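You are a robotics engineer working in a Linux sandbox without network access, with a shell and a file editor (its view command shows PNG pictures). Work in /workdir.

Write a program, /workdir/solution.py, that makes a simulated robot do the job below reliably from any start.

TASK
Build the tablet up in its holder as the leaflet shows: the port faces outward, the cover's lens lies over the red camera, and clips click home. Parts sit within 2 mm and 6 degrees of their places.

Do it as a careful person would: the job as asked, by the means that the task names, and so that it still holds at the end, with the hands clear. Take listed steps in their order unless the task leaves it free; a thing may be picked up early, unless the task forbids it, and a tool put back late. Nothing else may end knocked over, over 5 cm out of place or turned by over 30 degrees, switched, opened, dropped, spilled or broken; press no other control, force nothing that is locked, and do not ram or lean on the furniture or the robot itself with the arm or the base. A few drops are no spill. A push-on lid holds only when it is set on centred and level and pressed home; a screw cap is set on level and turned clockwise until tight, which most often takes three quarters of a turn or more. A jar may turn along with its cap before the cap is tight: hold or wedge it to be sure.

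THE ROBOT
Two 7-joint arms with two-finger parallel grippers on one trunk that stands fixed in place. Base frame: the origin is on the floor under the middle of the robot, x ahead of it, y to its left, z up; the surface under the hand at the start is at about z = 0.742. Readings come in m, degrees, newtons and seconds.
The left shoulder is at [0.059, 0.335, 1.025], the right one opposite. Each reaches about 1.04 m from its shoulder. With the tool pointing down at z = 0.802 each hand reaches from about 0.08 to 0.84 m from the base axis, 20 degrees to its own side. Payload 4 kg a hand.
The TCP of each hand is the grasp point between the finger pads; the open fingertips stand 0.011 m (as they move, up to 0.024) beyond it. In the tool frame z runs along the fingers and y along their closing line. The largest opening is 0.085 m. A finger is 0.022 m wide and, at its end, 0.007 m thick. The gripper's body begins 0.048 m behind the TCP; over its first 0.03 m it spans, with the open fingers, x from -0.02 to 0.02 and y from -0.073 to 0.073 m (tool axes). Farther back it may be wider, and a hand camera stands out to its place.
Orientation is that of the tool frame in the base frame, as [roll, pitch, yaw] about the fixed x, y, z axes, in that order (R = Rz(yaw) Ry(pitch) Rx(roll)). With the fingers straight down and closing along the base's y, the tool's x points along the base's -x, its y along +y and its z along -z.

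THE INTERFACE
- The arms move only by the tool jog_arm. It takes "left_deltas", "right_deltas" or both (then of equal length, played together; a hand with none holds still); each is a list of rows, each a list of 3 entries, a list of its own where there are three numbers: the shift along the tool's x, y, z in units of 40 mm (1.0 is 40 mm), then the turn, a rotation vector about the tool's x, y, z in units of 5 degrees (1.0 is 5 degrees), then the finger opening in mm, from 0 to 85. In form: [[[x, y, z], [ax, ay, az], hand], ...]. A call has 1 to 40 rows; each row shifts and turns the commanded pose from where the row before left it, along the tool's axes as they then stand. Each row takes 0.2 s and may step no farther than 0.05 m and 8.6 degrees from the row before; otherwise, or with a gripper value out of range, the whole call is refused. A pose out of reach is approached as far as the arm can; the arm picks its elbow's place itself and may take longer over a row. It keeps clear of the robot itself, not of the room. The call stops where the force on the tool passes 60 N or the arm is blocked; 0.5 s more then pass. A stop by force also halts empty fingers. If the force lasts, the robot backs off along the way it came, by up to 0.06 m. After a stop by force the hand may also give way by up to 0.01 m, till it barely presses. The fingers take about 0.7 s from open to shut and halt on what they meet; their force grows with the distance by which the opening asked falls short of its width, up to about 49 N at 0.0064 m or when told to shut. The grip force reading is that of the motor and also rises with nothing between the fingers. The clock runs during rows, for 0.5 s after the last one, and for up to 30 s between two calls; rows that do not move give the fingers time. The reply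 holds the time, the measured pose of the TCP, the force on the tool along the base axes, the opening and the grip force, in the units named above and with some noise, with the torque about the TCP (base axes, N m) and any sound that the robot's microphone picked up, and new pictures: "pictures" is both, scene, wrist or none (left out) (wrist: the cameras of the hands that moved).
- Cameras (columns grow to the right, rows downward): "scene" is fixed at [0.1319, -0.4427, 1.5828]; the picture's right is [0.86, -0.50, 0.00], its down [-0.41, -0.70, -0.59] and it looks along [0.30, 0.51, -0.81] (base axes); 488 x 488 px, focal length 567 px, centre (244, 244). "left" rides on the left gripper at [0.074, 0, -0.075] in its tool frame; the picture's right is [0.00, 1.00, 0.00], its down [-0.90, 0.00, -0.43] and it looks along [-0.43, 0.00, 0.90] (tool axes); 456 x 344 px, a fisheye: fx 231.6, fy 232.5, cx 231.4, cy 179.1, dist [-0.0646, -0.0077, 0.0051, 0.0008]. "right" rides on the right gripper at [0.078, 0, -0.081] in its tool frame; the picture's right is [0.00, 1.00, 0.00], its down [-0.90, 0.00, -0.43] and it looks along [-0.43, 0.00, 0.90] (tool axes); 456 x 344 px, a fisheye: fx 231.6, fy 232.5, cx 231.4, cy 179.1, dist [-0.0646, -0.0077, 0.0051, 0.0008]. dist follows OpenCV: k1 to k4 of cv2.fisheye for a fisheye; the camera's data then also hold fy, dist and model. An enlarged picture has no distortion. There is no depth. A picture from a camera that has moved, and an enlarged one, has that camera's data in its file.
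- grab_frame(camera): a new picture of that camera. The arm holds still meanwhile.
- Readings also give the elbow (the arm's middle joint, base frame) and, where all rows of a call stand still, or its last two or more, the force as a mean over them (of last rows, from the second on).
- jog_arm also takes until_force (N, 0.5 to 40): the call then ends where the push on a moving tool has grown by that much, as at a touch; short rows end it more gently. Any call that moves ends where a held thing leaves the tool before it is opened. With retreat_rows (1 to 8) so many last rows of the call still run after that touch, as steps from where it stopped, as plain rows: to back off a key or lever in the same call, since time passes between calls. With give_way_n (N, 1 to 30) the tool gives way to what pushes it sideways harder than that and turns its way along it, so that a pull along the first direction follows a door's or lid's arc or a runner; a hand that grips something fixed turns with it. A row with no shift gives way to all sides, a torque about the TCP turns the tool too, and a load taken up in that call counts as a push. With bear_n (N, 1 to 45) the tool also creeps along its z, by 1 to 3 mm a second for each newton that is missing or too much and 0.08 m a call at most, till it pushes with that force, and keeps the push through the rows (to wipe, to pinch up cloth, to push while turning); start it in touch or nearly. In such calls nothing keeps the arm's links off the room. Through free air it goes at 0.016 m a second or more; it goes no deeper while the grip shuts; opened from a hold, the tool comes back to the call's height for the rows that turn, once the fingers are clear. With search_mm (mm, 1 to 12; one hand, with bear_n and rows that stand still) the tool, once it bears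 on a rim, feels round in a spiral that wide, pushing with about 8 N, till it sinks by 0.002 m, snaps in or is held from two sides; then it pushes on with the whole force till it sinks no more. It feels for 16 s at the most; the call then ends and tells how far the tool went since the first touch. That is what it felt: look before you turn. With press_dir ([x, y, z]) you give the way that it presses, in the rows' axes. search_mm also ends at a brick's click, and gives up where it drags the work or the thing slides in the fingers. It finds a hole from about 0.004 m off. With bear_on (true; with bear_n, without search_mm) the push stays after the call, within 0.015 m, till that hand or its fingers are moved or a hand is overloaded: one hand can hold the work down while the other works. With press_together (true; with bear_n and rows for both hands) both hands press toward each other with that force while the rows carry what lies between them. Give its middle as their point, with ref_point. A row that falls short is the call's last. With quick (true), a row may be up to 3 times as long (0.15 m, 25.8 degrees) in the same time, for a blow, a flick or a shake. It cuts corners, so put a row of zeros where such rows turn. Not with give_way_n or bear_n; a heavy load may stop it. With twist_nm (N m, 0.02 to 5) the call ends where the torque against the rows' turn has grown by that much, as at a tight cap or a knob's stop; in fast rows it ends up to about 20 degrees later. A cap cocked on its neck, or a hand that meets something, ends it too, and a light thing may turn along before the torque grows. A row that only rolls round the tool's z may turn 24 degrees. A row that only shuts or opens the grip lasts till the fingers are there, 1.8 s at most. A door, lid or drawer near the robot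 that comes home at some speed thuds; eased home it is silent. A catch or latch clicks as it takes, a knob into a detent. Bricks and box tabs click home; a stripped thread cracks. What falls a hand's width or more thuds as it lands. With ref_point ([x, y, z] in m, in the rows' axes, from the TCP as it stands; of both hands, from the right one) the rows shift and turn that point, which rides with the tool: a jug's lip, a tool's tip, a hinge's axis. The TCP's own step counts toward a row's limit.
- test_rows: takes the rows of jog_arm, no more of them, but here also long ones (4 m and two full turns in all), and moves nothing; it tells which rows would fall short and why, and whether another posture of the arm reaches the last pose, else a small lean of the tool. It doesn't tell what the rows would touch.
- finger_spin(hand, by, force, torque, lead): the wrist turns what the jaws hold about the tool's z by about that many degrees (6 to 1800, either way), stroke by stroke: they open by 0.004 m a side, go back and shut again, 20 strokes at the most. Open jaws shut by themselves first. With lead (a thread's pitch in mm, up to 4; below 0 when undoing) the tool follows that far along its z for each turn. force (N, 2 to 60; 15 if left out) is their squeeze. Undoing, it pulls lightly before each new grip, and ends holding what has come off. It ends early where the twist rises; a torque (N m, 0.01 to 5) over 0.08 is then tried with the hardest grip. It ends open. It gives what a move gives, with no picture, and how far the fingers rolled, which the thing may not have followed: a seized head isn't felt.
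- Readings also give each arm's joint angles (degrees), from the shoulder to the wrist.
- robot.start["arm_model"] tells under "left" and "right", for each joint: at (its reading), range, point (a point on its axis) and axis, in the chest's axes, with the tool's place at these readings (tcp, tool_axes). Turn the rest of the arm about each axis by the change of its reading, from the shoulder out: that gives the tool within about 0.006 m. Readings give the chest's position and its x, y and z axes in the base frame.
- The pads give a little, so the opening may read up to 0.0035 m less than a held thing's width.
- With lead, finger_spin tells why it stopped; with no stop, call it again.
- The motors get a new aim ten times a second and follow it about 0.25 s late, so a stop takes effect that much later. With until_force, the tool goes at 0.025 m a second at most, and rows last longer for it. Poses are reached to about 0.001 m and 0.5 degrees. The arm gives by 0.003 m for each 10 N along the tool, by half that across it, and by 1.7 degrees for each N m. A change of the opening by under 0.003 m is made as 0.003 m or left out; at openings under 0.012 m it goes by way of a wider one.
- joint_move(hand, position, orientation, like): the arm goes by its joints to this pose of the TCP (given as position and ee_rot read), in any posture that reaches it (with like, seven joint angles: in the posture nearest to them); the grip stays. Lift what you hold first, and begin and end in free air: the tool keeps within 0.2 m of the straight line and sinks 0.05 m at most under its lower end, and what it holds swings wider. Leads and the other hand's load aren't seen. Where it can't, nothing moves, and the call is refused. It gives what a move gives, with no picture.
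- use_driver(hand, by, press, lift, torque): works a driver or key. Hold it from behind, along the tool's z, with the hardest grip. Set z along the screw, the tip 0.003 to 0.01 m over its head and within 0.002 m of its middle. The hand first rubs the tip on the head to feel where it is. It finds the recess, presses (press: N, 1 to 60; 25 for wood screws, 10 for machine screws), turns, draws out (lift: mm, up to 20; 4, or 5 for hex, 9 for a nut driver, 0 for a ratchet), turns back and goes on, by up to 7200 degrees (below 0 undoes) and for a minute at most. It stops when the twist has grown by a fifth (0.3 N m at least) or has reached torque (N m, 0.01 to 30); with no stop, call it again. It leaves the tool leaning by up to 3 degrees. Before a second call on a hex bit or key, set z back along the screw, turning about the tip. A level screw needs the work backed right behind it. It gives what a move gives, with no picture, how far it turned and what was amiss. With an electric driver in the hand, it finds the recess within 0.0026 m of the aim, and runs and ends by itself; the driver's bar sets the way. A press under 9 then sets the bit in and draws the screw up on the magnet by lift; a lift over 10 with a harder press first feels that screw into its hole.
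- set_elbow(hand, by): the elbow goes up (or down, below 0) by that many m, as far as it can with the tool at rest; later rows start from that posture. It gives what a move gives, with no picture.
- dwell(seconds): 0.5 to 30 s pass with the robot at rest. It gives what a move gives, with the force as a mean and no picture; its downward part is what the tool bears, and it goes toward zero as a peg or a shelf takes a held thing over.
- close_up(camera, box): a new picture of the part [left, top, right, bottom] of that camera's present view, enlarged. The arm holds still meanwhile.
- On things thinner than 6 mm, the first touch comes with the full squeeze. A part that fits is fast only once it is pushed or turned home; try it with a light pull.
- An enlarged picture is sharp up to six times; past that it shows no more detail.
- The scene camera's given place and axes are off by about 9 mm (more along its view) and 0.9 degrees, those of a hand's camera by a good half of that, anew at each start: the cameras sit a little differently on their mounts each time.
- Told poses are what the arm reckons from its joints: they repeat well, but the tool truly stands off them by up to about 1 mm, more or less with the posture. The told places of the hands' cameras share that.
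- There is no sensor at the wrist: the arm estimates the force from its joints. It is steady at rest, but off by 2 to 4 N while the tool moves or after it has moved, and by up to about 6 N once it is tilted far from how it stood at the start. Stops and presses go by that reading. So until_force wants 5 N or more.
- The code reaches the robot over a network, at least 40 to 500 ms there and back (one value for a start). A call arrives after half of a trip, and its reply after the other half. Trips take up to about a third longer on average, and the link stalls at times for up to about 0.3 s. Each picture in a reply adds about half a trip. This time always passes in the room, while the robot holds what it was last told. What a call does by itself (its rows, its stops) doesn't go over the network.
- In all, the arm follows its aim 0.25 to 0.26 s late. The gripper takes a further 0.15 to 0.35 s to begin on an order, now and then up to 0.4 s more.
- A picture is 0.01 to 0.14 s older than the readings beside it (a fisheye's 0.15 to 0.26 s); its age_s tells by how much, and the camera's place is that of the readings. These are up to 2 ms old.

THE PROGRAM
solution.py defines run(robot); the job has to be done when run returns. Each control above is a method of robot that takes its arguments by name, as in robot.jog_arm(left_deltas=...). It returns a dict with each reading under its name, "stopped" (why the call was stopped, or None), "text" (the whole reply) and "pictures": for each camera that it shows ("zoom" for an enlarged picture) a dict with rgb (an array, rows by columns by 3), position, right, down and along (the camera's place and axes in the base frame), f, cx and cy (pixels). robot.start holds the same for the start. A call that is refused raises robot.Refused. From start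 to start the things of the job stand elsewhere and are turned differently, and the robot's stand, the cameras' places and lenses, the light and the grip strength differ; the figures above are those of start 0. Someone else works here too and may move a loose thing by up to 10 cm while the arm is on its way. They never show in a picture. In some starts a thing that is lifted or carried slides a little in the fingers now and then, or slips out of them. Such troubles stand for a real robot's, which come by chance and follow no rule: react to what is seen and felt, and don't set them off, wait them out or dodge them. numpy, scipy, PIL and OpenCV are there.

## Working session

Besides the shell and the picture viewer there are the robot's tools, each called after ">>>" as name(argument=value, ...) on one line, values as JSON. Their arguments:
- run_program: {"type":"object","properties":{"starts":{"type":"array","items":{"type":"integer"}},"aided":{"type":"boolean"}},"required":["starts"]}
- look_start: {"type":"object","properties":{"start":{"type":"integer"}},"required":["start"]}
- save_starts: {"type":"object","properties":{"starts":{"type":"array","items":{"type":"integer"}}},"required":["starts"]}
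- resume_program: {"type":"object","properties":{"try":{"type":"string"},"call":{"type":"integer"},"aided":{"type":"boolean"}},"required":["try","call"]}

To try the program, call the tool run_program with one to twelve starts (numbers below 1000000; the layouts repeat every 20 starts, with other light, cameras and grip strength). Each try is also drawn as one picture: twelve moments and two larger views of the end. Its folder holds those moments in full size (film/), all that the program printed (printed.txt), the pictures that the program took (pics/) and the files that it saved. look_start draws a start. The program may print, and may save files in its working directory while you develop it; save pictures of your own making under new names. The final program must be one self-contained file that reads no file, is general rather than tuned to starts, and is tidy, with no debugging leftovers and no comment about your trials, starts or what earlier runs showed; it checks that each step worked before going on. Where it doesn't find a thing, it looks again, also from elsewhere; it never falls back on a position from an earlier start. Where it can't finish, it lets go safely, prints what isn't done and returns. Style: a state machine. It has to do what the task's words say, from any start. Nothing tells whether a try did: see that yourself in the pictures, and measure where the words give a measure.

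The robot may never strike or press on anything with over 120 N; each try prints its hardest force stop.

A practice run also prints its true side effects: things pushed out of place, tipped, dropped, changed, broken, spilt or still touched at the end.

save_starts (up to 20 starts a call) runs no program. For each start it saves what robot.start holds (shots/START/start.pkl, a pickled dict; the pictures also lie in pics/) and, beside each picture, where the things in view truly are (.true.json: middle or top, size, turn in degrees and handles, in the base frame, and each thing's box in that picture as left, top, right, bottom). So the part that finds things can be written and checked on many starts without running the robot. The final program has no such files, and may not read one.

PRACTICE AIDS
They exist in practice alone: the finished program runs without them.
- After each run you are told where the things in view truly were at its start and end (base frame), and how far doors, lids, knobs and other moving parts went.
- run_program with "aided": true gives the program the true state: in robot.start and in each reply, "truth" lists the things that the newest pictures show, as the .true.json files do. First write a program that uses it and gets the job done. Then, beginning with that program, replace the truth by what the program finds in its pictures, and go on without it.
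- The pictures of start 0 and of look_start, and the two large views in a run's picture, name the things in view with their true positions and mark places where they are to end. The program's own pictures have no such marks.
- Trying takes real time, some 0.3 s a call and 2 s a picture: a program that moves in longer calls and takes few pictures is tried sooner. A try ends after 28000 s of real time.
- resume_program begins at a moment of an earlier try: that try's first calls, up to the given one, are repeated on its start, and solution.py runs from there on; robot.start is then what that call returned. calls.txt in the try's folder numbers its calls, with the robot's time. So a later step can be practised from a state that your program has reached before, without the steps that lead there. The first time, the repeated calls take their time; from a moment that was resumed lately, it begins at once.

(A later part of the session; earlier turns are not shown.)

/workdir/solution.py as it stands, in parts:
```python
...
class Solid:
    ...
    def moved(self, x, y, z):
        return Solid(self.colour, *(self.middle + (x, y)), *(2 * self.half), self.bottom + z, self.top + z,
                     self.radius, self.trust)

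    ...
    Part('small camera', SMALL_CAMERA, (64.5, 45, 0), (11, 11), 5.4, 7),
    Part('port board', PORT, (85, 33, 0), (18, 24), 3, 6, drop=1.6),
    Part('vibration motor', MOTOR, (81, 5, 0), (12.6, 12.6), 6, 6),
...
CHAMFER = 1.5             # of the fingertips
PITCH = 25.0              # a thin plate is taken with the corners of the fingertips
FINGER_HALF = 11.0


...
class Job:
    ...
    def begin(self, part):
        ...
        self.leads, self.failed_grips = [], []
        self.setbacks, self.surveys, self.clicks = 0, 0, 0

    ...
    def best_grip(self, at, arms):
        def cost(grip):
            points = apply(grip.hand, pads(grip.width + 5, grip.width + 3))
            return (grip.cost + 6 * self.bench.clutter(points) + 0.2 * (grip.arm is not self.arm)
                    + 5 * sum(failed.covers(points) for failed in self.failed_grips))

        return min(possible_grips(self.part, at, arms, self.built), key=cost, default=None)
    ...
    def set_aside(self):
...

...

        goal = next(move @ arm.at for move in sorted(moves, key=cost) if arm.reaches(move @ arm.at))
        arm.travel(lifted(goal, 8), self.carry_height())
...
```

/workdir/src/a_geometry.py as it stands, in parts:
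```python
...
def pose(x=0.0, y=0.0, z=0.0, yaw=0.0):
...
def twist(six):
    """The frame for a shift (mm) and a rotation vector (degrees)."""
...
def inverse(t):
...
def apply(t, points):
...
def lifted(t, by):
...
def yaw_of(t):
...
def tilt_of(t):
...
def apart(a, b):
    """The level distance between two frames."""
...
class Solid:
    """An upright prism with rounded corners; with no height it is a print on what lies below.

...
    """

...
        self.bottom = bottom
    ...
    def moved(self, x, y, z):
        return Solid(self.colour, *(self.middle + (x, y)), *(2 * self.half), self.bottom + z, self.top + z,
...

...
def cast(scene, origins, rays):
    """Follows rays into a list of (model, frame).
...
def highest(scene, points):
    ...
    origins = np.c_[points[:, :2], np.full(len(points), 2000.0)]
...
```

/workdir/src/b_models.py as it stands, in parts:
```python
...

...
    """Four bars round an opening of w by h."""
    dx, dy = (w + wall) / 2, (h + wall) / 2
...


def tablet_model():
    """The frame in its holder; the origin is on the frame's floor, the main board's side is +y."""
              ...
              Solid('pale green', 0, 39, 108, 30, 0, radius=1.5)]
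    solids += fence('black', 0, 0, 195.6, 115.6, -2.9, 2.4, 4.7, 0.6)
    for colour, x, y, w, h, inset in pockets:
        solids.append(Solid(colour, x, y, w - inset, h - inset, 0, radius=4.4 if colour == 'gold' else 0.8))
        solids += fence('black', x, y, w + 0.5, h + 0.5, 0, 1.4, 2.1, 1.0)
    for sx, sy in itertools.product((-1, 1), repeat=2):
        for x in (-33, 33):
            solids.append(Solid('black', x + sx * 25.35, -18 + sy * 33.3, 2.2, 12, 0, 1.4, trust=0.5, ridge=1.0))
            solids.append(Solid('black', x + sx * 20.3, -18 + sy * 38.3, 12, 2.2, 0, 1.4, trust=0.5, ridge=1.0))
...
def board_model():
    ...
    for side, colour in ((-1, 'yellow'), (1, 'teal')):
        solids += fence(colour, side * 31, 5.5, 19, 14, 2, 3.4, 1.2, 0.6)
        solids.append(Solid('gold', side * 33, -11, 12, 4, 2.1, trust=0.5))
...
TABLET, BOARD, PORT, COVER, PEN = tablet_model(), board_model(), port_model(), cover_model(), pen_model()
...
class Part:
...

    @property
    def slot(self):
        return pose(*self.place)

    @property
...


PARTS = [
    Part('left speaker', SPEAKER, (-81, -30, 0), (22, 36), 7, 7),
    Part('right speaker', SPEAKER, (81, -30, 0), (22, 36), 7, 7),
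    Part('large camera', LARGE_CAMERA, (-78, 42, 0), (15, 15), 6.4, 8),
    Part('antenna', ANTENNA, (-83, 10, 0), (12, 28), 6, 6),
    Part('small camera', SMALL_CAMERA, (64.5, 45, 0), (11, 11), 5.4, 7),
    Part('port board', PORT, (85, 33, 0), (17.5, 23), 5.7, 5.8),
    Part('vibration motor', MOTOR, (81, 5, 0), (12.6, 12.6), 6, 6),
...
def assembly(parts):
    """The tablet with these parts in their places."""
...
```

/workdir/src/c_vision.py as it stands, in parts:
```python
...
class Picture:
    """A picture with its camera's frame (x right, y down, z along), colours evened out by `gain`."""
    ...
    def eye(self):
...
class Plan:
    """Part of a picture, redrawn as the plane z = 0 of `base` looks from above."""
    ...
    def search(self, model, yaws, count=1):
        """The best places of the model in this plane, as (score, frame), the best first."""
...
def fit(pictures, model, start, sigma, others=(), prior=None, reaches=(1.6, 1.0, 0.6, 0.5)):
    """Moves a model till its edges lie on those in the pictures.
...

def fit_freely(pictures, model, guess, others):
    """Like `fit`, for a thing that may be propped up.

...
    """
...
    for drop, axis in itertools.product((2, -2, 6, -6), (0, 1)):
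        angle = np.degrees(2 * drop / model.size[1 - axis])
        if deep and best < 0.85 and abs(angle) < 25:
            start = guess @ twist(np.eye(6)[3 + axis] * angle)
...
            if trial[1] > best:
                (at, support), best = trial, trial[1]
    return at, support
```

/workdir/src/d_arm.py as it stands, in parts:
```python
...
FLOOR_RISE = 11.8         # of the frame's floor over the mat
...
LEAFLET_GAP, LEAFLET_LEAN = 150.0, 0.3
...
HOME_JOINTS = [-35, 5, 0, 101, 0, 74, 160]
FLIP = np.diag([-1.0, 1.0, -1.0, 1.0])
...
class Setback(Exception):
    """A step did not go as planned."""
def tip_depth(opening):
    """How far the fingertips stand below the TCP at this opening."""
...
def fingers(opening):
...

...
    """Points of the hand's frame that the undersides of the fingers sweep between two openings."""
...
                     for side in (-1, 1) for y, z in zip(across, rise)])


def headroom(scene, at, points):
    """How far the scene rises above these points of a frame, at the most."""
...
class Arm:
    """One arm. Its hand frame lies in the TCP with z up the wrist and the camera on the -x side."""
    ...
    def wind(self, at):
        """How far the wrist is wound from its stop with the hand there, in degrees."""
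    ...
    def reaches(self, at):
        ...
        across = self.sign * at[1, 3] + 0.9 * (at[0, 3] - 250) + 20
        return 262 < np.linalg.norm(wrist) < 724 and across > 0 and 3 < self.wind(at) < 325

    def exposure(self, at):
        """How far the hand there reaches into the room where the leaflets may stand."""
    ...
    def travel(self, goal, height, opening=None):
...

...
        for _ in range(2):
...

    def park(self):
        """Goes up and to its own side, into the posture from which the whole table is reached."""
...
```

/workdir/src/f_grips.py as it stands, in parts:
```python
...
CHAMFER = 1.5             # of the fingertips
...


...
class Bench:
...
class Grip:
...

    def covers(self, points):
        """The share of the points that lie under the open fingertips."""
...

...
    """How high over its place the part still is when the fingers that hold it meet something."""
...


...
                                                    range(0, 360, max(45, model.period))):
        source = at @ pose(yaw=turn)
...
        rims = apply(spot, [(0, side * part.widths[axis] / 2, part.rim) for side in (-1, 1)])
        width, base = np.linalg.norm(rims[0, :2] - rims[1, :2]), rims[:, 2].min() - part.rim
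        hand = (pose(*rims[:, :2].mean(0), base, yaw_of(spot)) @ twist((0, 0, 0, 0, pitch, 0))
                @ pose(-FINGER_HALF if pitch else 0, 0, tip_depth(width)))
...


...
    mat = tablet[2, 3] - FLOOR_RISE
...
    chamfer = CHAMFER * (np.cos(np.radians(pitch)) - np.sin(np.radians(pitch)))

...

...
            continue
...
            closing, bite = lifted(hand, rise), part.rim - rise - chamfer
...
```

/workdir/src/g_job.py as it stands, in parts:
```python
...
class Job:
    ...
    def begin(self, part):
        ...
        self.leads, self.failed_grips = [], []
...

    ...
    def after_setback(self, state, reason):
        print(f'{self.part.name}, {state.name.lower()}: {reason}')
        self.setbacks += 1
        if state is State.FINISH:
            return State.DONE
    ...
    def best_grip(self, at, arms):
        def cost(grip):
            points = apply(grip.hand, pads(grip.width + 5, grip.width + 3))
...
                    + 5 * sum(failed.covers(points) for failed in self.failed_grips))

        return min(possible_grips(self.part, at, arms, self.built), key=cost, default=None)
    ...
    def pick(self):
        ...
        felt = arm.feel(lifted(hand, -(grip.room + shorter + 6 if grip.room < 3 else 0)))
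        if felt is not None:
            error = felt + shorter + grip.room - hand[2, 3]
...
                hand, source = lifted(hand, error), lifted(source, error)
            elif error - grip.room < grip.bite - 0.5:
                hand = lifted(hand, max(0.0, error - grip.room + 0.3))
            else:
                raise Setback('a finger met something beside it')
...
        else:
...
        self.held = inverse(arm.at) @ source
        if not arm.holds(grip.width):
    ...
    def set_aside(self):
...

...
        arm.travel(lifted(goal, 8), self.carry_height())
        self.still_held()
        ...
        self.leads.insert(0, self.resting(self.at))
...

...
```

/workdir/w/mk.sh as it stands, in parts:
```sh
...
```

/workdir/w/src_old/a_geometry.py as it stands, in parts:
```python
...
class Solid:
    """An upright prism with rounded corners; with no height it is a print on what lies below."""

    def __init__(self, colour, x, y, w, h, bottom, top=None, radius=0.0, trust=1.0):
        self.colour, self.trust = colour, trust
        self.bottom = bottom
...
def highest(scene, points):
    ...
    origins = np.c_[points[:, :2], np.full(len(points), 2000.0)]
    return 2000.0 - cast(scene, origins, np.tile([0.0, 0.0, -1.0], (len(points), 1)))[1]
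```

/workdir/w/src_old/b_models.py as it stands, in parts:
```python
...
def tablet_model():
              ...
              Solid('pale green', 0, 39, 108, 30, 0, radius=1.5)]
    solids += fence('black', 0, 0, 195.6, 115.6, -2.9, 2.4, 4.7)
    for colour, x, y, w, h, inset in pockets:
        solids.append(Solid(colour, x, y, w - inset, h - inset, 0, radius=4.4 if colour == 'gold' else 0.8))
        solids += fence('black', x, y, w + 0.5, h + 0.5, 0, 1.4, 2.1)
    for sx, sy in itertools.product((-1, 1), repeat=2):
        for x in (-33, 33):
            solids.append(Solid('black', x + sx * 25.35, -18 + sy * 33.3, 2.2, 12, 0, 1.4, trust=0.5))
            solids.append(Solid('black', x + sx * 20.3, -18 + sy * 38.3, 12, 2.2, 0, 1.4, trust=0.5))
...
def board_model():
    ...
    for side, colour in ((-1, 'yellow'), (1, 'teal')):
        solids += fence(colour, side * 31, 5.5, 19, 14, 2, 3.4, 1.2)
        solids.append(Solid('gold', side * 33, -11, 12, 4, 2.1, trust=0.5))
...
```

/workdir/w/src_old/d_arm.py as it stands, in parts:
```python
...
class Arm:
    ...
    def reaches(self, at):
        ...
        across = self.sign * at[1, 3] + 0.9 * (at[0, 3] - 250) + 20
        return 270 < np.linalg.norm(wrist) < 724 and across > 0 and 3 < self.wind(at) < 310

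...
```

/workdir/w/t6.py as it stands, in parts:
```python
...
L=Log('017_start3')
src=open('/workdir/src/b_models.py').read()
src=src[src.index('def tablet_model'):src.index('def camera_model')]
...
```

```bash
cd /workdir && python3 - <<'EOF'
import sys; sys.path.insert(0,'w')
from ed import *
f='a_geometry.py'
sub(f,'''    """An upright prism with rounded corners; with no height it is a print on what lies below."""

    def __init__(self, colour, x, y, w, h, bottom, top=None, radius=0.0, trust=1.0):
        self.colour, self.trust = colour, trust''','''    """An upright prism with rounded corners; with no height it is a print on what lies below.

    `trust` weighs its edges in a fit. A bevelled top rises by `ridge` over the edges that are seen.
    """

    def __init__(self, colour, x, y, w, h, bottom, top=None, radius=0.0, trust=1.0, ridge=0.0):
        self.colour, self.trust, self.ridge = colour, trust, ridge''')
sub(f,"self.radius, self.trust)","self.radius, self.trust, self.ridge)")
sub(f,'''    return 2000.0 - cast(scene, origins, np.tile([0.0, 0.0, -1.0], (len(points), 1)))[1]''',
'''    index, distance, _ = cast(scene, origins, np.tile([0.0, 0.0, -1.0], (len(points), 1)))
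    return 2000.0 - distance + np.array([s.ridge for model, _ in scene for s in model.solids])[index]''')
f='b_models.py'
between(f,'def fence','def tablet_model','''def fence(colour, x, y, w, h, bottom, top, wall, ridge):
    """Four bars round an opening of w by h."""
    dx, dy = (w + wall) / 2, (h + wall) / 2
    bars = [(x + s * dx, y, wall, h + 2 * wall) for s in (-1, 1)] + [(x, y + s * dy, w + 2 * wall, wall) for s in (-1, 1)]
    return [Solid(colour, *bar, bottom, top, trust=0.5, ridge=ridge) for bar in bars]


''')
sub(f,"-2.9, 2.4, 4.7)","-2.9, 2.4, 4.7, 0.6)")
sub(f,"0, 1.4, 2.1)","0, 1.4, 2.1, 1.0)")
sub(f,"0, 1.4, trust=0.5))","0, 1.4, trust=0.5, ridge=1.0))",2)
sub(f,"2, 3.4, 1.2)","2, 3.4, 1.2, 0.6)")
sub(f,"(18, 24), 3, 6, drop=1.6)","(17.5, 23), 5.7, 5.8)")
sub(f,'''    @property
    def slot(self):
        return pose(*self.place)
''','''    @property
    def slot(self):
        return pose(*self.place)

    @property
    def thin(self):
        """Whether it is too low for the flats of upright fingers."""
        return self.rim < 3
''')
f='c_vision.py'
between(f,'def fit_freely',None,'''def fit_freely(pictures, model, guess, others):
    """Like `fit`, for a thing that may be propped up.

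    A small thing is taken as level unless it fits clearly better otherwise; one picture tells little of its height.
    """
    large = model.radius > 30
    deep, lean = large or len(pictures) > 1, 3 if large else 0.4
    at, support = fit(pictures, model, guess, (3, 3, 3 if deep else 0.1, lean, lean, 5), others)
    best = support + (0.08 if large else 0.15)
    for drop, axis in itertools.product((2, -2, 6, -6), (0, 1)):
        angle = np.degrees(2 * drop / model.size[1 - axis])
        if deep and best < 0.85 and abs(angle) < 25:
            start = guess @ twist(np.eye(6)[3 + axis] * angle)
            trial = fit(pictures, model, start, (3, 3, 3, 3, 3, 5), others, reaches=(2.4, 1.6, 1.0, 0.6, 0.5))
            if trial[1] > best:
                (at, support), best = trial, trial[1]
    return at, support
''')
f='d_arm.py'
between(f,'def pads','def headroom','''def pads(narrow, wide, margin=0.3):
    """Points of the hand's frame that the undersides of the fingers sweep between two openings."""
    outside = wide / 2 + FINGER_THICK + margin
    across = np.r_[np.linspace(narrow / 2 + 0.3, outside, 11), outside + 4, outside + 8]
    rise = np.r_[np.zeros(11), 8, 14] - tip_depth(narrow)
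    return np.array([(x, side * y, z) for x in np.linspace(-1, 1, 23) * (FINGER_HALF + margin)
                     for side in (-1, 1) for y, z in zip(across, rise)])


''')
sub(f,"HOME_JOINTS =","FINGER_HALF, FINGER_THICK = 11.0, 7.5\nHOME_JOINTS =")
sub(f,"return 270 < np","return 262 < np")
sub(f,'''    def park(self):''','''    def sink(self, goal):
        """Goes to a goal nearby, and sees to it that the hand does not end above it."""
        self.move(goal)
        for _ in range(2):
            if self.at[2, 3] > goal[2, 3] + 0.3:
                self.move(lifted(self.aim, goal[2, 3] - self.at[2, 3]))

    def park(self):''')
f='f_grips.py'
sub(f,'''PITCH = 25.0              # a thin plate is taken with the corners of the fingertips
FINGER_HALF = 11.0
''','''PITCH = 25.0              # a hand that leans so far takes a thin plate with the corners of its fingertips
''')
between(f,'    @property\n    def pitched','    def covers','')
between(f,'def clearance_needed',None,'''def clearance_needed(part, built, held, width, margin=0.3):
    """How high over its place the part still is when the fingers that hold it meet something."""
    return headroom([(built, np.eye(4))], part.slot @ inverse(held), pads(width, release(width), margin))


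def hand_poses(part, at, pitch):
    """Ways of setting the fingertips beside the part, level with its underside."""
    model = part.model
    for axis, flip, step, turn in itertools.product([k for k in (0, 1) if part.widths[k]], (0, 180), range(-3, 4),
                                                    range(0, 360, max(45, model.period))):
        source = at @ pose(yaw=turn)
        spot = source @ pose(yaw=90 - 90 * axis + flip) @ pose(step * np.clip(model.size[1 - axis] / 12, 2.5, 9))
        rims = apply(spot, [(0, side * part.widths[axis] / 2, part.rim) for side in (-1, 1)])
        width, base = np.linalg.norm(rims[0, :2] - rims[1, :2]), rims[:, 2].min() - part.rim
        hand = (pose(*rims[:, :2].mean(0), base, yaw_of(spot)) @ twist((0, 0, 0, 0, pitch, 0))
                @ pose(-FINGER_HALF if pitch else 0, 0, tip_depth(width)))
        yield source, hand, width, base, abs(step)


def grips_at_pitch(part, at, arms, built, pitch):
    tablet = arms[0].tablet
    mat = tablet[2, 3] - FLOOR_RISE
    lowest = apply(at, part.model.corners)[:, 2].min()
    surface = lowest if lowest < mat + 2.2 else mat
    chamfer = CHAMFER * (np.cos(np.radians(pitch)) - np.sin(np.radians(pitch)))

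    def in_reach(arm, hand):
        return arm.reaches(hand) and arm.reaches(lifted(hand, 50))

    for source, hand, width, base, offset in hand_poses(part, at, pitch):
        able = [arm for arm in arms if in_reach(arm, hand)]
        if not able:
            continue
        ground = max(surface - base, headroom([(built, tablet)], hand, pads(width, width + SPREAD, 0.8)))
        deepest = max(part.lowest, ground + (0 if part.thin and pitch else 0.4))
        options = [(False, deepest, 3.0)]
        for margin, penalty in ((2.2, 0.0), (1.0, 1.0)):
            needed = clearance_needed(part, built, inverse(hand) @ source, width, margin)
            options.append((True, max(deepest, needed - max(part.drop, part.clip) + 0.5), penalty))
        for arm, (direct, rise, penalty) in itertools.product(able, options):
            closing, bite = lifted(hand, rise), part.rim - rise - chamfer
            stops = [closing] + [arm.tablet @ part.slot @ inverse(source) @ closing] * direct
            if bite > 0 and in_reach(arm, stops[-1]):
                cost = (penalty + 4 * max(0.0, 0.9 - bite) - min(bite, 2.5) + 0.15 * offset + 0.02 * width
                        + 0.02 * pitch + 0.05 * sum(map(arm.exposure, stops))
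                        + np.mean([arm.wind(stop) + apart(stop, pose(*arm.shoulder)) for stop in stops]) / 500)
                yield Grip(arm, source, closing, width, rise - ground, bite, direct, cost)


def possible_grips(part, at, arms, built):
    """The grips that the known surroundings and the arms' reach allow; the hand leans only where it has to."""
    for pitches in ((0, PITCH),) if part.thin else ((0,), (PITCH / 2, PITCH)):
        grips = [grip for pitch in pitches for grip in grips_at_pitch(part, at, arms, built, pitch)]
        if grips:
            break
    return grips
''')
f='g_job.py'
sub(f,'''            return (grip.cost + 6 * self.bench.clutter(points) + 0.2 * (grip.arm is not self.arm)
                    + 5 * sum(failed.covers(points) for failed in self.failed_grips))
''','''            clutter = self.bench.clutter(points) if self.part.lowest < 0 else 0
            return (grip.cost + 6 * clutter + 0.2 * (grip.arm is not self.arm) + 3 * self.detours * (not grip.direct)
                    + 5 * sum(failed.covers(points) for failed in self.failed_grips))
''')
sub(f,"self.setbacks, self.surveys, self.clicks = 0, 0, 0","self.setbacks, self.surveys, self.detours, self.clicks = 0, 0, 0, 0")
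between(f,"        if felt is not None:\n            error","        self.held = inverse(arm.at) @ source",'''        if felt is not None:
            error = felt + shorter + grip.room - hand[2, 3]
            on_ground = apply(arm.at, pads(arm.width, arm.width))[:, 2].min() < self.mat_level + 0.8
            if error < (1.8 if on_ground else 1.0):
                hand, source = lifted(hand, error), lifted(source, error)
            elif error - grip.room < grip.bite - 0.5:
                hand = lifted(hand, max(0.0, error - grip.room + 0.3))
            else:
                raise Setback('a finger met something beside it')
        if self.part.thin and grip.room < 0.5:
            arm.move(lifted(hand, -1.5))
        else:
            arm.sink(hand)
        arm.move(opening=grip.width - (2 if self.part.thin else 5), rest=5)
''')
between(f,"        goal = next(move @ arm.at","        arm.travel(lifted(goal, 8)",'''        moves = [move for move in sorted(moves, key=cost) if arm.reaches(move @ arm.at)]
        handy = (move for move in moves[:24] if any(
            grip.direct for grip in possible_grips(self.part, self.resting(move @ part_at), self.arms, self.built)))
        goal = next(handy, moves[0]) @ arm.at
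''')
sub(f,"        self.setbacks += 1\n        return State.FIND if self.setbacks <= MAX_SETBACKS else State.FINISH","        self.detours += 1\n        return State.FIND if self.setbacks + self.detours <= MAX_SETBACKS else State.FINISH")
EOF
cat > w/t7.py <<'EOF'
# offline: a grip for every part of every layout?
from lib import *
import sys
class R: pass
for k in map(int,sys.argv[1:] or range(20)):
    r=R(); r.start=pickle.load(open(f'/workdir/shots/{k}/start.pkl','rb'))
    arms=[Arm(r,'left'),Arm(r,'right')]
    T=pickle.load(open('/workdir/w/tablets.pkl','rb'))[k] if os.path.exists('/workdir/w/tablets.pkl') else pose(560,0,753.8,-90)
    for a in arms: a.tablet=T
    tr=truth(k); out=[]; t0=time.time()
    for i,p in enumerate(PARTS):
        built=assembly(PARTS[:i])
        for n,at,tilt in tr:
            if globals()[n] is p.model:
                g=min(possible_grips(p,at,arms,built),key=lambda g:g.cost,default=None)
                if g is None: out.append('%s NONE %s'%(p.name,at[:3,3]))
                elif not g.direct or g.cost>1.5 or k==3: out.append('%s %s d=%s c=%.1f bite %.1f room %.1f w %.0f pitch %.0f off %.1f ex %.0f %s'%(p.name,g.arm.side,g.direct,g.cost,g.bite,g.room,g.width,tilt_of(g.hand),apart(g.hand,g.source),g.arm.exposure(g.hand),at[:2,3]))
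    print(k,'%.0fs'%(time.time()-t0),T[:2,3]); print('\n'.join('    '+o for o in out))
EOF
cd w; ls *.pkl; grep -o '"name": "[^"]*"' ../shots/0/pics/000_scene.true.json | sort | uniq -c
```

```text
cal0.pkl
cal0r.pkl
cal18.pkl
cals.pkl
      1 "name": "antenna block"
      2 "name": "battery bridge"
      1 "name": "card reader"
      1 "name": "charging port board"
      1 "name": "large camera"
      1 "name": "modem module"
      1 "name": "shield can"
      1 "name": "small camera"
      1 "name": "tablet back cover"
      2 "name": "tablet battery"
      1 "name": "tablet main board"
      2 "name": "tablet speaker"
      1 "name": "vibration motor"
```

```bash
cd /workdir/w && cat > t8.py <<'EOF'
from lib import *
out={}
for k in range(20):
    s=pickle.load(open(f'/workdir/shots/{k}/start.pkl','rb'))
    p=Picture(s['pictures']['scene'])
    sc,a=Plan(p,pose(560,0,754),200,0.35).search(TABLET,[-94,-92,-90,-88,-86])[0]
    out[k]=pose(*a[:2,3],753.8,-90); print(k,round(sc,2),a[:2,3],yaw_of(a))
pickle.dump(out,open('tablets.pkl','wb'))
EOF
python3 t8.py; (python3 t7.py 0 1 2 3 4 5 6 7 8 9 > o1.txt & python3 t7.py 10 11 12 13 14 15 16 17 18 19 > o2.txt; wait); cat o1.txt o2.txt
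```

```text
0 0.74 [517.14  57.14] -90.0
1 0.75 [500.   -57.14] -90.0
2 0.6 [617.14   2.86] -90.0
3 0.61 [500.    65.71] -90.0
4 0.76 [520.    85.71] -90.0
5 0.64 [614.29  88.57] -90.0
6 0.34 [537.14 -88.57] -90.0
7 0.71 [514.29  88.57] -90.0
8 0.66 [620.    65.71] -90.0
9 0.63 [514.29  34.29] -90.0
10 0.61 [628.57 -42.86] -88.0
11 0.69 [560.    48.57] -90.0
12 0.44 [611.43  77.14] -90.0
13 0.47 [574.29   0.  ] -90.0
14 0.66 [562.86 -34.29] -90.0
15 0.53 [600. -40.] -90.0
16 0.7 [560.   0.] -90.0
17 0.59 [648.57  91.43] -88.0
18 0.72 [560.    37.14] -90.0
19 0.7 [560.    65.71] -90.0
0 19s [517.14  57.14]

1 26s [500.   -57.14]
    shield can right d=True c=2.4 bite 2.6 room 0.4 w 17 pitch 0 off 0.0 ex 65 [ 670. -373.]
2 16s [617.14   2.86]

3 17s [500.    65.71]
    left speaker left d=True c=-1.0 bite 2.8 room 2.7 w 22 pitch 0 off 0.0 ex 0 [375. -83.]
    left speaker left d=True c=-1.0 bite 2.8 room 2.7 w 22 pitch 0 off 0.0 ex 0 [587. 178.]
    right speaker right d=True c=-1.0 bite 2.8 room 2.7 w 22 pitch 0 off 0.0 ex 0 [375. -83.]
    right speaker left d=True c=-0.9 bite 2.8 room 2.7 w 22 pitch 0 off 0.0 ex 0 [587. 178.]
    large camera left d=True c=-1.2 bite 2.8 room 2.1 w 15 pitch 0 off 0.0 ex 0 [351.   1.]
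    antenna left d=True c=-0.6 bite 1.8 room 2.7 w 12 pitch 0 off 0.0 ex 0 [292. 172.]
    small camera right d=True c=0.3 bite 1.2 room 2.7 w 11 pitch 0 off 0.0 ex 0 [451. -92.]
    port board left d=False c=2.6 bite 3.0 room 0.4 w 17 pitch 13 off 13.0 ex 0 [420.  61.]
    vibration motor right d=True c=-0.6 bite 1.8 room 2.7 w 13 pitch 0 off 0.0 ex 0 [ 374. -149.]
    main board right d=True c=0.4 bite 1.5 room 6.0 w 30 pitch 0 off 0.0 ex 0 [ 440. -175.]
    modem right d=True c=-0.6 bite 2.0 room 1.0 w 13 pitch 0 off 0.0 ex 0 [262. -56.]
    card reader right d=True c=-0.4 bite 2.0 room 1.0 w 13 pitch 0 off 0.0 ex 0 [493. -95.]
    shield can right d=True c=-1.0 bite 2.6 room 0.4 w 17 pitch 0 off 0.0 ex 0 [ 392. -197.]
    left battery right d=True c=-0.1 bite 2.4 room 2.1 w 48 pitch 0 off 0.0 ex 0 [ 593. -127.]
    left battery right d=True c=2.1 bite 2.4 room 2.1 w 48 pitch 0 off 18.6 ex 35 [ 688. -230.]
    right battery right d=True c=-0.1 bite 2.4 room 2.1 w 48 pitch 0 off 0.0 ex 0 [ 593. -127.]
    right battery right d=True c=2.0 bite 2.4 room 2.1 w 48 pitch 0 off 18.6 ex 35 [ 688. -230.]
    left bridge right d=True c=0.4 bite 2.1 room 0.4 w 14 pitch 0 off 2.5 ex 0 [ 337. -240.]
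    left bridge left d=True c=0.3 bite 2.1 room 0.4 w 14 pitch 0 off 2.5 ex 0 [302. -13.]
    right bridge right d=True c=0.3 bite 2.1 room 0.4 w 14 pitch 0 off 2.5 ex 0 [ 337. -240.]
    right bridge left d=True c=0.4 bite 2.1 room 0.4 w 14 pitch 0 off 2.5 ex 0 [302. -13.]
    cover left d=True c=-0.7 bite 9.0 room 11.5 w 28 pitch 0 off 0.0 ex 0 [444. 229.]
4 17s [520.    85.71]
    card reader left d=False c=3.3 bite 2.6 room 0.4 w 18 pitch 0 off 0.0 ex 20 [611. 176.]
5 16s [614.29  88.57]

6 23s [537.14 -88.57]
    left speaker NONE [612. -21. 742.]
    right speaker NONE [612. -21. 742.]
    port board left d=False c=1.8 bite 3.8 room 0.4 w 23 pitch 0 off 0.0 ex 0 [358. 149.]
7 17s [514.29  88.57]

8 23s [620.    65.71]
    card reader right d=False c=1.9 bite 2.6 room 0.4 w 13 pitch 0 off 0.0 ex 0 [ 605. -203.]
    shield can right d=False c=2.1 bite 2.6 room 0.4 w 17 pitch 0 off 0.0 ex 0 [ 635. -150.]
    left bridge NONE [581. -43. 742.]
    right bridge NONE [581. -43. 742.]
9 16s [514.29  34.29]

10 18s [628.57 -42.86]

11 17s [560.    48.57]

12 19s [611.43  77.14]

13 16s [574.29   0.  ]

14 15s [562.86 -34.29]
    shield can right d=True c=3.3 bite 2.6 room 0.4 w 17 pitch 0 off 0.0 ex 77 [ 712. -301.]
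    left bridge right d=True c=1.9 bite 0.7 room 1.0 w 14 pitch 0 off 5.0 ex 0 [473. -13.]
    right bridge right d=True c=1.9 bite 0.7 room 1.0 w 14 pitch 0 off 5.0 ex 0 [473. -13.]
15 20s [600. -40.]
    port board left d=False c=2.8 bite 3.8 room 0.4 w 23 pitch 0 off 7.5 ex 0 [711.  25.]
16 17s [560.   0.]
    left battery right d=True c=2.1 bite 2.4 room 2.1 w 48 pitch 0 off 18.6 ex 34 [ 749. -245.]
    right battery right d=True c=2.0 bite 2.4 room 2.1 w 48 pitch 0 off 18.6 ex 34 [ 749. -245.]
17 14s [648.57  91.43]
    card reader left d=False c=2.6 bite 2.6 room 0.4 w 18 pitch 0 off 7.5 ex 0 [614. 214.]
    left battery right d=False c=2.7 bite 4.1 room 0.4 w 48 pitch 0 off 0.0 ex 0 [ 638. -175.]
    left bridge right d=False c=2.5 bite 2.1 room 0.4 w 14 pitch 0 off 0.0 ex 0 [ 710. -172.]
    right bridge right d=False c=2.5 bite 2.1 room 0.4 w 14 pitch 0 off 0.0 ex 0 [ 710. -172.]
18 17s [560.    37.14]

19 17s [560.    65.71]
    large camera right d=False c=1.6 bite 4.5 room 0.4 w 15 pitch 0 off 0.0 ex 0 [ 369. -198.]
```

```bash
cd /workdir && w/mk.sh w/devtools.py && cat > w/p.sh <<'EOF'
#!/bin/bash
# p.sh RUN [from-pattern] [lines]: compact log
f=$(ls -d /workdir/runs/$1*/printed.txt | head -1)
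if [ -n "$2" ]; then grep -A${3:-100000} -m1 "$2" $f | cut -c1-175; else cut -c1-175 $f; fi
EOF
chmod +x w/p.sh
```

```text
(no output)
```

>>> run_program(starts=[3,4], aided=true)

```text
start 3: the program ran to its end; ended at 1319 s after 575 calls; force stops 0; side effects: none; picture: runs/020_start3/film.png
truly, at the start (base frame, m): tablet speaker middle [0.375, -0.083, 0.745], turned -110.0 degrees; tablet speaker middle [0.587, 0.178, 0.745], turned -89.0 degrees; antenna block middle [0.292, 0.172, 0.745], turned 11.0 degrees; vibration motor middle [0.374, -0.149, 0.745], turned -88.0 degrees; charging port board middle [0.42, 0.061, 0.745], turned 128.0 degrees; large camera middle [0.351, 0.001, 0.746], turned 147.0 degrees; small camera middle [0.451, -0.092, 0.745], turned -142.0 degrees; tablet main board middle [0.44, -0.175, 0.751], turned -90.0 degrees; tablet battery middle [0.593, -0.127, 0.745], turned 162.0 degrees; tablet battery middle [0.688, -0.23, 0.743], turned -96.0 degrees; battery bridge middle [0.337, -0.24, 0.744], turned -164.0 degrees; battery bridge middle [0.302, -0.013, 0.744], turned 42.0 degrees; shield can middle [0.392, -0.197, 0.744], turned 147.0 degrees; card reader middle [0.493, -0.095, 0.744], turned 13.0 degrees; modem module middle [0.262, -0.056, 0.742], turned -10.0 degrees; tablet back cover middle [0.444, 0.229, 0.753], turned 4.0 degrees
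truly, at the end (base frame, m): tablet speaker middle [0.491, -0.04, 0.757], turned -90.0 degrees; tablet speaker middle [0.491, 0.122, 0.757], turned -90.0 degrees; antenna block middle [0.531, 0.124, 0.757], turned -89.0 degrees; vibration motor middle [0.526, -0.04, 0.757], turned -90.0 degrees; charging port board middle [0.554, -0.044, 0.757], turned -90.0 degrees; large camera middle [0.563, 0.119, 0.758], turned -179.0 degrees; small camera middle [0.566, -0.024, 0.757], turned -90.0 degrees; tablet main board middle [0.56, 0.041, 0.756], turned -90.0 degrees; tablet battery middle [0.503, 0.073, 0.757], turned -90.0 degrees; tablet battery middle [0.502, 0.007, 0.757], turned -90.0 degrees; battery bridge middle [0.542, 0.008, 0.759], turned 90.0 degrees; battery bridge middle [0.542, 0.074, 0.759], turned 90.0 degrees; shield can middle [0.563, 0.041, 0.759], turned 90.0 degrees; card reader middle [0.566, 0.072, 0.759], turned -90.0 degrees; modem module middle [0.566, 0.01, 0.759], turned -90.0 degrees; tablet back cover middle [0.52, 0.041, 0.768], turned -90.0 degrees
s 31.5 -> 31.1, 0 N [0.2, 1.1, 0.5]
CHECK cover [call 540, 1233 s, cpu 240]
     pinpoint 0.78
     #147 fit_freely COVER q=0.93 [520.82  39.74 757.67] yaw -90.2 tilt 0.1 d [ 0.02 -0.53  0.71  0.04  0.09 -0.27]
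     #148 fit built q=0.93 [520.04  39.98 754.65] yaw -90.3 tilt 0.0 d [-0.22  0.02  0.69  0.01 -0.01 -0.1 ]
     offset cover [0.24 0.79 0.02 0.03 0.1  0.02]
PRESS cover [call 542, 1236 s, cpu 251]
     feel 803.7 tips 779.8 rel [ 0.28 -0.06  6.86] [1.8, 0.4, 3.6]
     bear 15 z 803.5 [-1.6, 2.4, 14.4]
   [547] heard: snap snap
     bear 30 z 802.4 [-6.8, 5.8, 29.0]
CHOOSE cover [call 549, 1260 s, cpu 251]
     leads [(514.0, 342.0, 742.0, 4), (399.0, -268.0, 742.0, 0), (551.0, -268.0, 742.0, 0), (388.0, -268.0, 742.0, 0), (562.0, -268.0, 742.0, 0)]
FIND pen [call 549, 1260 s, cpu 256]
     pinpoint 0.64
     #149 fit_freely PEN q=0.49 [513.78 341.65 740.25] yaw 1.8 tilt 3.5 d [ 0.67 -0.17 -1.91 -0.48  3.5  -0.86]
APPROACH pen [call 552, 1271 s, cpu 258]
     #150 fit_freely PEN q=0.46 [513.59 341.6  740.44] yaw 1.8 tilt 2.7 d [-0.2  -0.05  0.17 -1.73 -1.95  0.05]
PICK pen [call 554, 1276 s, cpu 259]
     grip left hand [513.71 341.78 763.34] yaw -178 rel [ -0.49  -0.71  22.89  -2.43  -3.51 179.92] w 7.6 room 0.4 bite 4.2 True cost -1.08 expo 0
     feel 766.1 tips 742.0 rel [0.49 0.02 9.14] [1.3, -0.5, 4.5]
     fingers 2.6 -> 7.9, 43 N [2.6, -0.2, 0.5]
CARRY pen [call 560, 1288 s, cpu 259]
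SEAT pen [call 561, 1292 s, cpu 259]
     #151 fit PEN q=0.61 [479.13  40.45 778.27] yaw -90.4 tilt 1.4 d [-0.72  0.44 -0.15  0.13 -1.16 -0.26]
     pinpoint 0.54
     #152 fit_freely PEN q=0.69 [478.99  38.52 782.04] yaw -90.4 tilt 4.2 d [ 1.24 -0.37  3.62 -0.34 -4.01 -0.24]
     #153 fit built q=0.57 [520.62  40.38 753.7 ] yaw -90.0 tilt 0.0 d [-0.62  0.6  -0.27 -0.01  0.01  0.21]
     feel 792.9 tips 768.8 rel [ 0.67 -0.47  7.09] [-0.2, 1.8, 2.9]
     fingers 13.0 -> 12.8, 0 N [-0.1, 1.0, 0.5]
CHECK pen [call 567, 1301 s, cpu 260]
     pinpoint 0.67
     #154 fit_freely PEN q=0.50 [478.04  40.36 767.45] yaw 90.1 tilt 4.8 d [ 0.7  -0.01 -1.71  0.54  4.75  0.13]
     #155 fit built q=0.50 [520.48  39.91 753.76] yaw -90.0 tilt 0.0 d [-0.15  0.46 -0.21 -0.03 -0.04  0.15]
     offset pen [  -0.43   -0.45    1.47    7.4    -0.8  -179.78]
PRESS pen [call 569, 1304 s, cpu 262]
   [571] heard: snap snap
     feel 797.3 tips 773.4 rel [ 0.38 -0.18  5.66] [0.2, 0.1, 3.3]
CHOOSE pen [call 573, 1314 s, cpu 262]
FINISH pen [call 573, 1314 s, cpu 262]
The tablet is built.

start 4: the program ran to its end; ended at 1028 s after 492 calls; force stops 0; side effects: none; picture: runs/020_start4/film.png
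truly, at the start (base frame, m): tablet speaker middle [0.412, 0.198, 0.745], turned -68.0 degrees; tablet speaker middle [0.342, 0.217, 0.745], turned 142.0 degrees; antenna block middle [0.263, 0.348, 0.743], turned -152.0 degrees; vibration motor middle [0.364, 0.032, 0.745], turned -162.0 degrees; charging port board middle [0.462, -0.054, 0.745], turned -94.0 degrees; large camera middle [0.373, -0.001, 0.746], turned -4.0 degrees; small camera middle [0.305, 0.086, 0.745], turned -113.0 degrees; tablet main board middle [0.393, -0.095, 0.744], turned -90.0 degrees; tablet battery middle [0.324, -0.081, 0.745], turned -1.0 degrees; tablet battery middle [0.54, -0.061, 0.745], turned 95.0 degrees; battery bridge middle [0.265, -0.002, 0.742], turned -109.0 degrees; battery bridge middle [0.423, 0.098, 0.744], turned 140.0 degrees; shield can middle [0.356, 0.149, 0.744], turned -161.0 degrees; card reader middle [0.611, 0.176, 0.744], turned 73.0 degrees; modem module middle [0.284, -0.184, 0.744], turned -151.0 degrees; tablet back cover middle [0.512, 0.303, 0.753], turned 0.0 degrees
truly, at the end (base frame, m): tablet speaker middle [0.496, 0.009, 0.759], turned -90.0 degrees; tablet speaker middle [0.496, 0.171, 0.759], turned 91.0 degrees; antenna block middle [0.535, 0.173, 0.76], turned 90.0 degrees; vibration motor middle [0.531, 0.009, 0.76], turned -151.0 degrees; charging port board middle [0.561, 0.005, 0.762], turned -93.0 degrees; large camera middle [0.567, 0.168, 0.762], turned -87.0 degrees; small camera middle [0.554, 0.025, 0.761], turned -67.0 degrees; tablet main board middle [0.354, 0.059, 0.744], turned -90.0 degrees; tablet battery middle [0.324, -0.081, 0.745], turned -1.0 degrees; tablet battery middle [0.54, -0.061, 0.745], turned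 95.0 degrees; battery bridge middle [0.265, -0.002, 0.742], turned -109.0 degrees; battery bridge middle [0.423, 0.098, 0.744], turned 140.0 degrees; shield can middle [0.356, 0.149, 0.744], turned -161.0 degrees; card reader middle [0.611, 0.176, 0.744], turned 73.0 degrees; modem module middle [0.284, -0.184, 0.744], turned -151.0 degrees; tablet back cover middle [0.512, 0.303, 0.753], turned 0.0 degrees
   pinpoint 0.58
     #134 fit_freely BOARD q=0.74 [370.22  44.93 744.14] yaw -89.6 tilt 1.5 d [ 0.29  0.37  2.02  0.02 -1.49 -0.48]
APPROACH main board [call 458, 959 s, cpu 232]
     #135 fit_freely BOARD q=0.69 [370.11  45.14 742.84] yaw -89.7 tilt 0.5 d [-0.25 -0.11 -1.29  0.11  0.99 -0.06]
     #136 fit_freely BOARD q=0.70 [370.12  44.99 742.86] yaw -89.8 tilt 0.1 d [ 0.15  0.01  0.03  0.01 -0.08 -0.07]
PICK main board [call 462, 972 s, cpu 235]
     grip left hand [370.2  26.9 768.7] yaw 90 rel [  18.09   -0.     25.84   38.96    0.   -175.73] w 30.0 room 0.0 bite 1.3 True cost 1.38 expo 0
     feel 767.3 tips 744.3 rel [0.   0.3  5.13] [-0.8, 2.7, 4.3]
     fingers 28.0 -> 30.0, 18 N [0.2, 1.0, 4.0]
CARRY main board [call 468, 984 s, cpu 235]
SEAT main board [call 469, 987 s, cpu 235]
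     #137 fit BOARD q=0.56 [559.09  90.66 766.24] yaw -90.0 tilt 0.2 d [ 0.65  0.05  0.82  0.21  0.03 -0.34]
     pinpoint 0.26
     #138 fit_freely BOARD q=0.56 [559.11  90.62 766.43] yaw -90.0 tilt 1.1 d [ 0.68  0.07  1.    1.04 -0.15 -0.32]
     #139 fit built q=0.19 [520.11  90.14 753.92] yaw -89.8 tilt 0.0 d [ 0.83  0.02  0.    0.01 -0.01 -0.02]
     feel 788.8 tips 765.4 rel [ 0.19 -0.11 15.88] [1.3, 0.0, 2.9]
     #140 fit BOARD q=0.51 [559.44  90.93 768.61] yaw -89.7 tilt 0.8 d [ 0.13  0.23  1.1   0.54 -0.45 -0.08]
     pinpoint 0.22
     #141 fit_freely BOARD q=0.55 [559.48  90.85 768.98] yaw -89.6 tilt 2.9 d [ 0.21  0.26  1.47  2.55 -1.06 -0.02]
     #142 fit built q=0.20 [518.93  90.23 753.93] yaw -89.6 tilt 0.0 d [ 0.74 -1.16  0.01  0.   -0.01  0.13]
     feel 789.0 tips 765.6 rel [ 0.27 -0.36 17.31] [0.0, 0.4, 4.9]
     #143 fit BOARD q=0.52 [559.2   90.94 768.97] yaw -89.7 tilt 0.5 d [-0.    0.01 -0.15  0.5  -0.31 -0.05]
     pinpoint 0.28
     #144 fit_freely BOARD q=0.55 [559.22  90.92 769.04] yaw -89.6 tilt 2.1 d [ 0.02  0.02 -0.08  2.09 -0.51 -0.02]
     #145 fit built q=0.20 [520.07  90.08 753.95] yaw -89.7 tilt 0.0 d [ 0.89 -0.03  0.03 -0.   -0.01  0.02]
     feel 788.9 tips 765.5 rel [ 0.16 -0.12 17.16] [0.2, -2.2, 2.8]
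main board, seat: it did not come to rest in its place
RECOVER main board [call 484, 1008 s, cpu 240]
SET_ASIDE main board [call 484, 1008 s, cpu 240]
     feel 768.1 tips 744.7 rel [-0.26 -0.32 10.05] [-1.2, -1.6, 3.8]
     fingers 33.5 -> 33.2, 0 N [-0.7, -1.8, 0.9]
FINISH main board [call 489, 1018 s, cpu 241]
Not done: main board, modem, card reader, shield can, left battery, right battery, left bridge, right bridge, cover, pen
```

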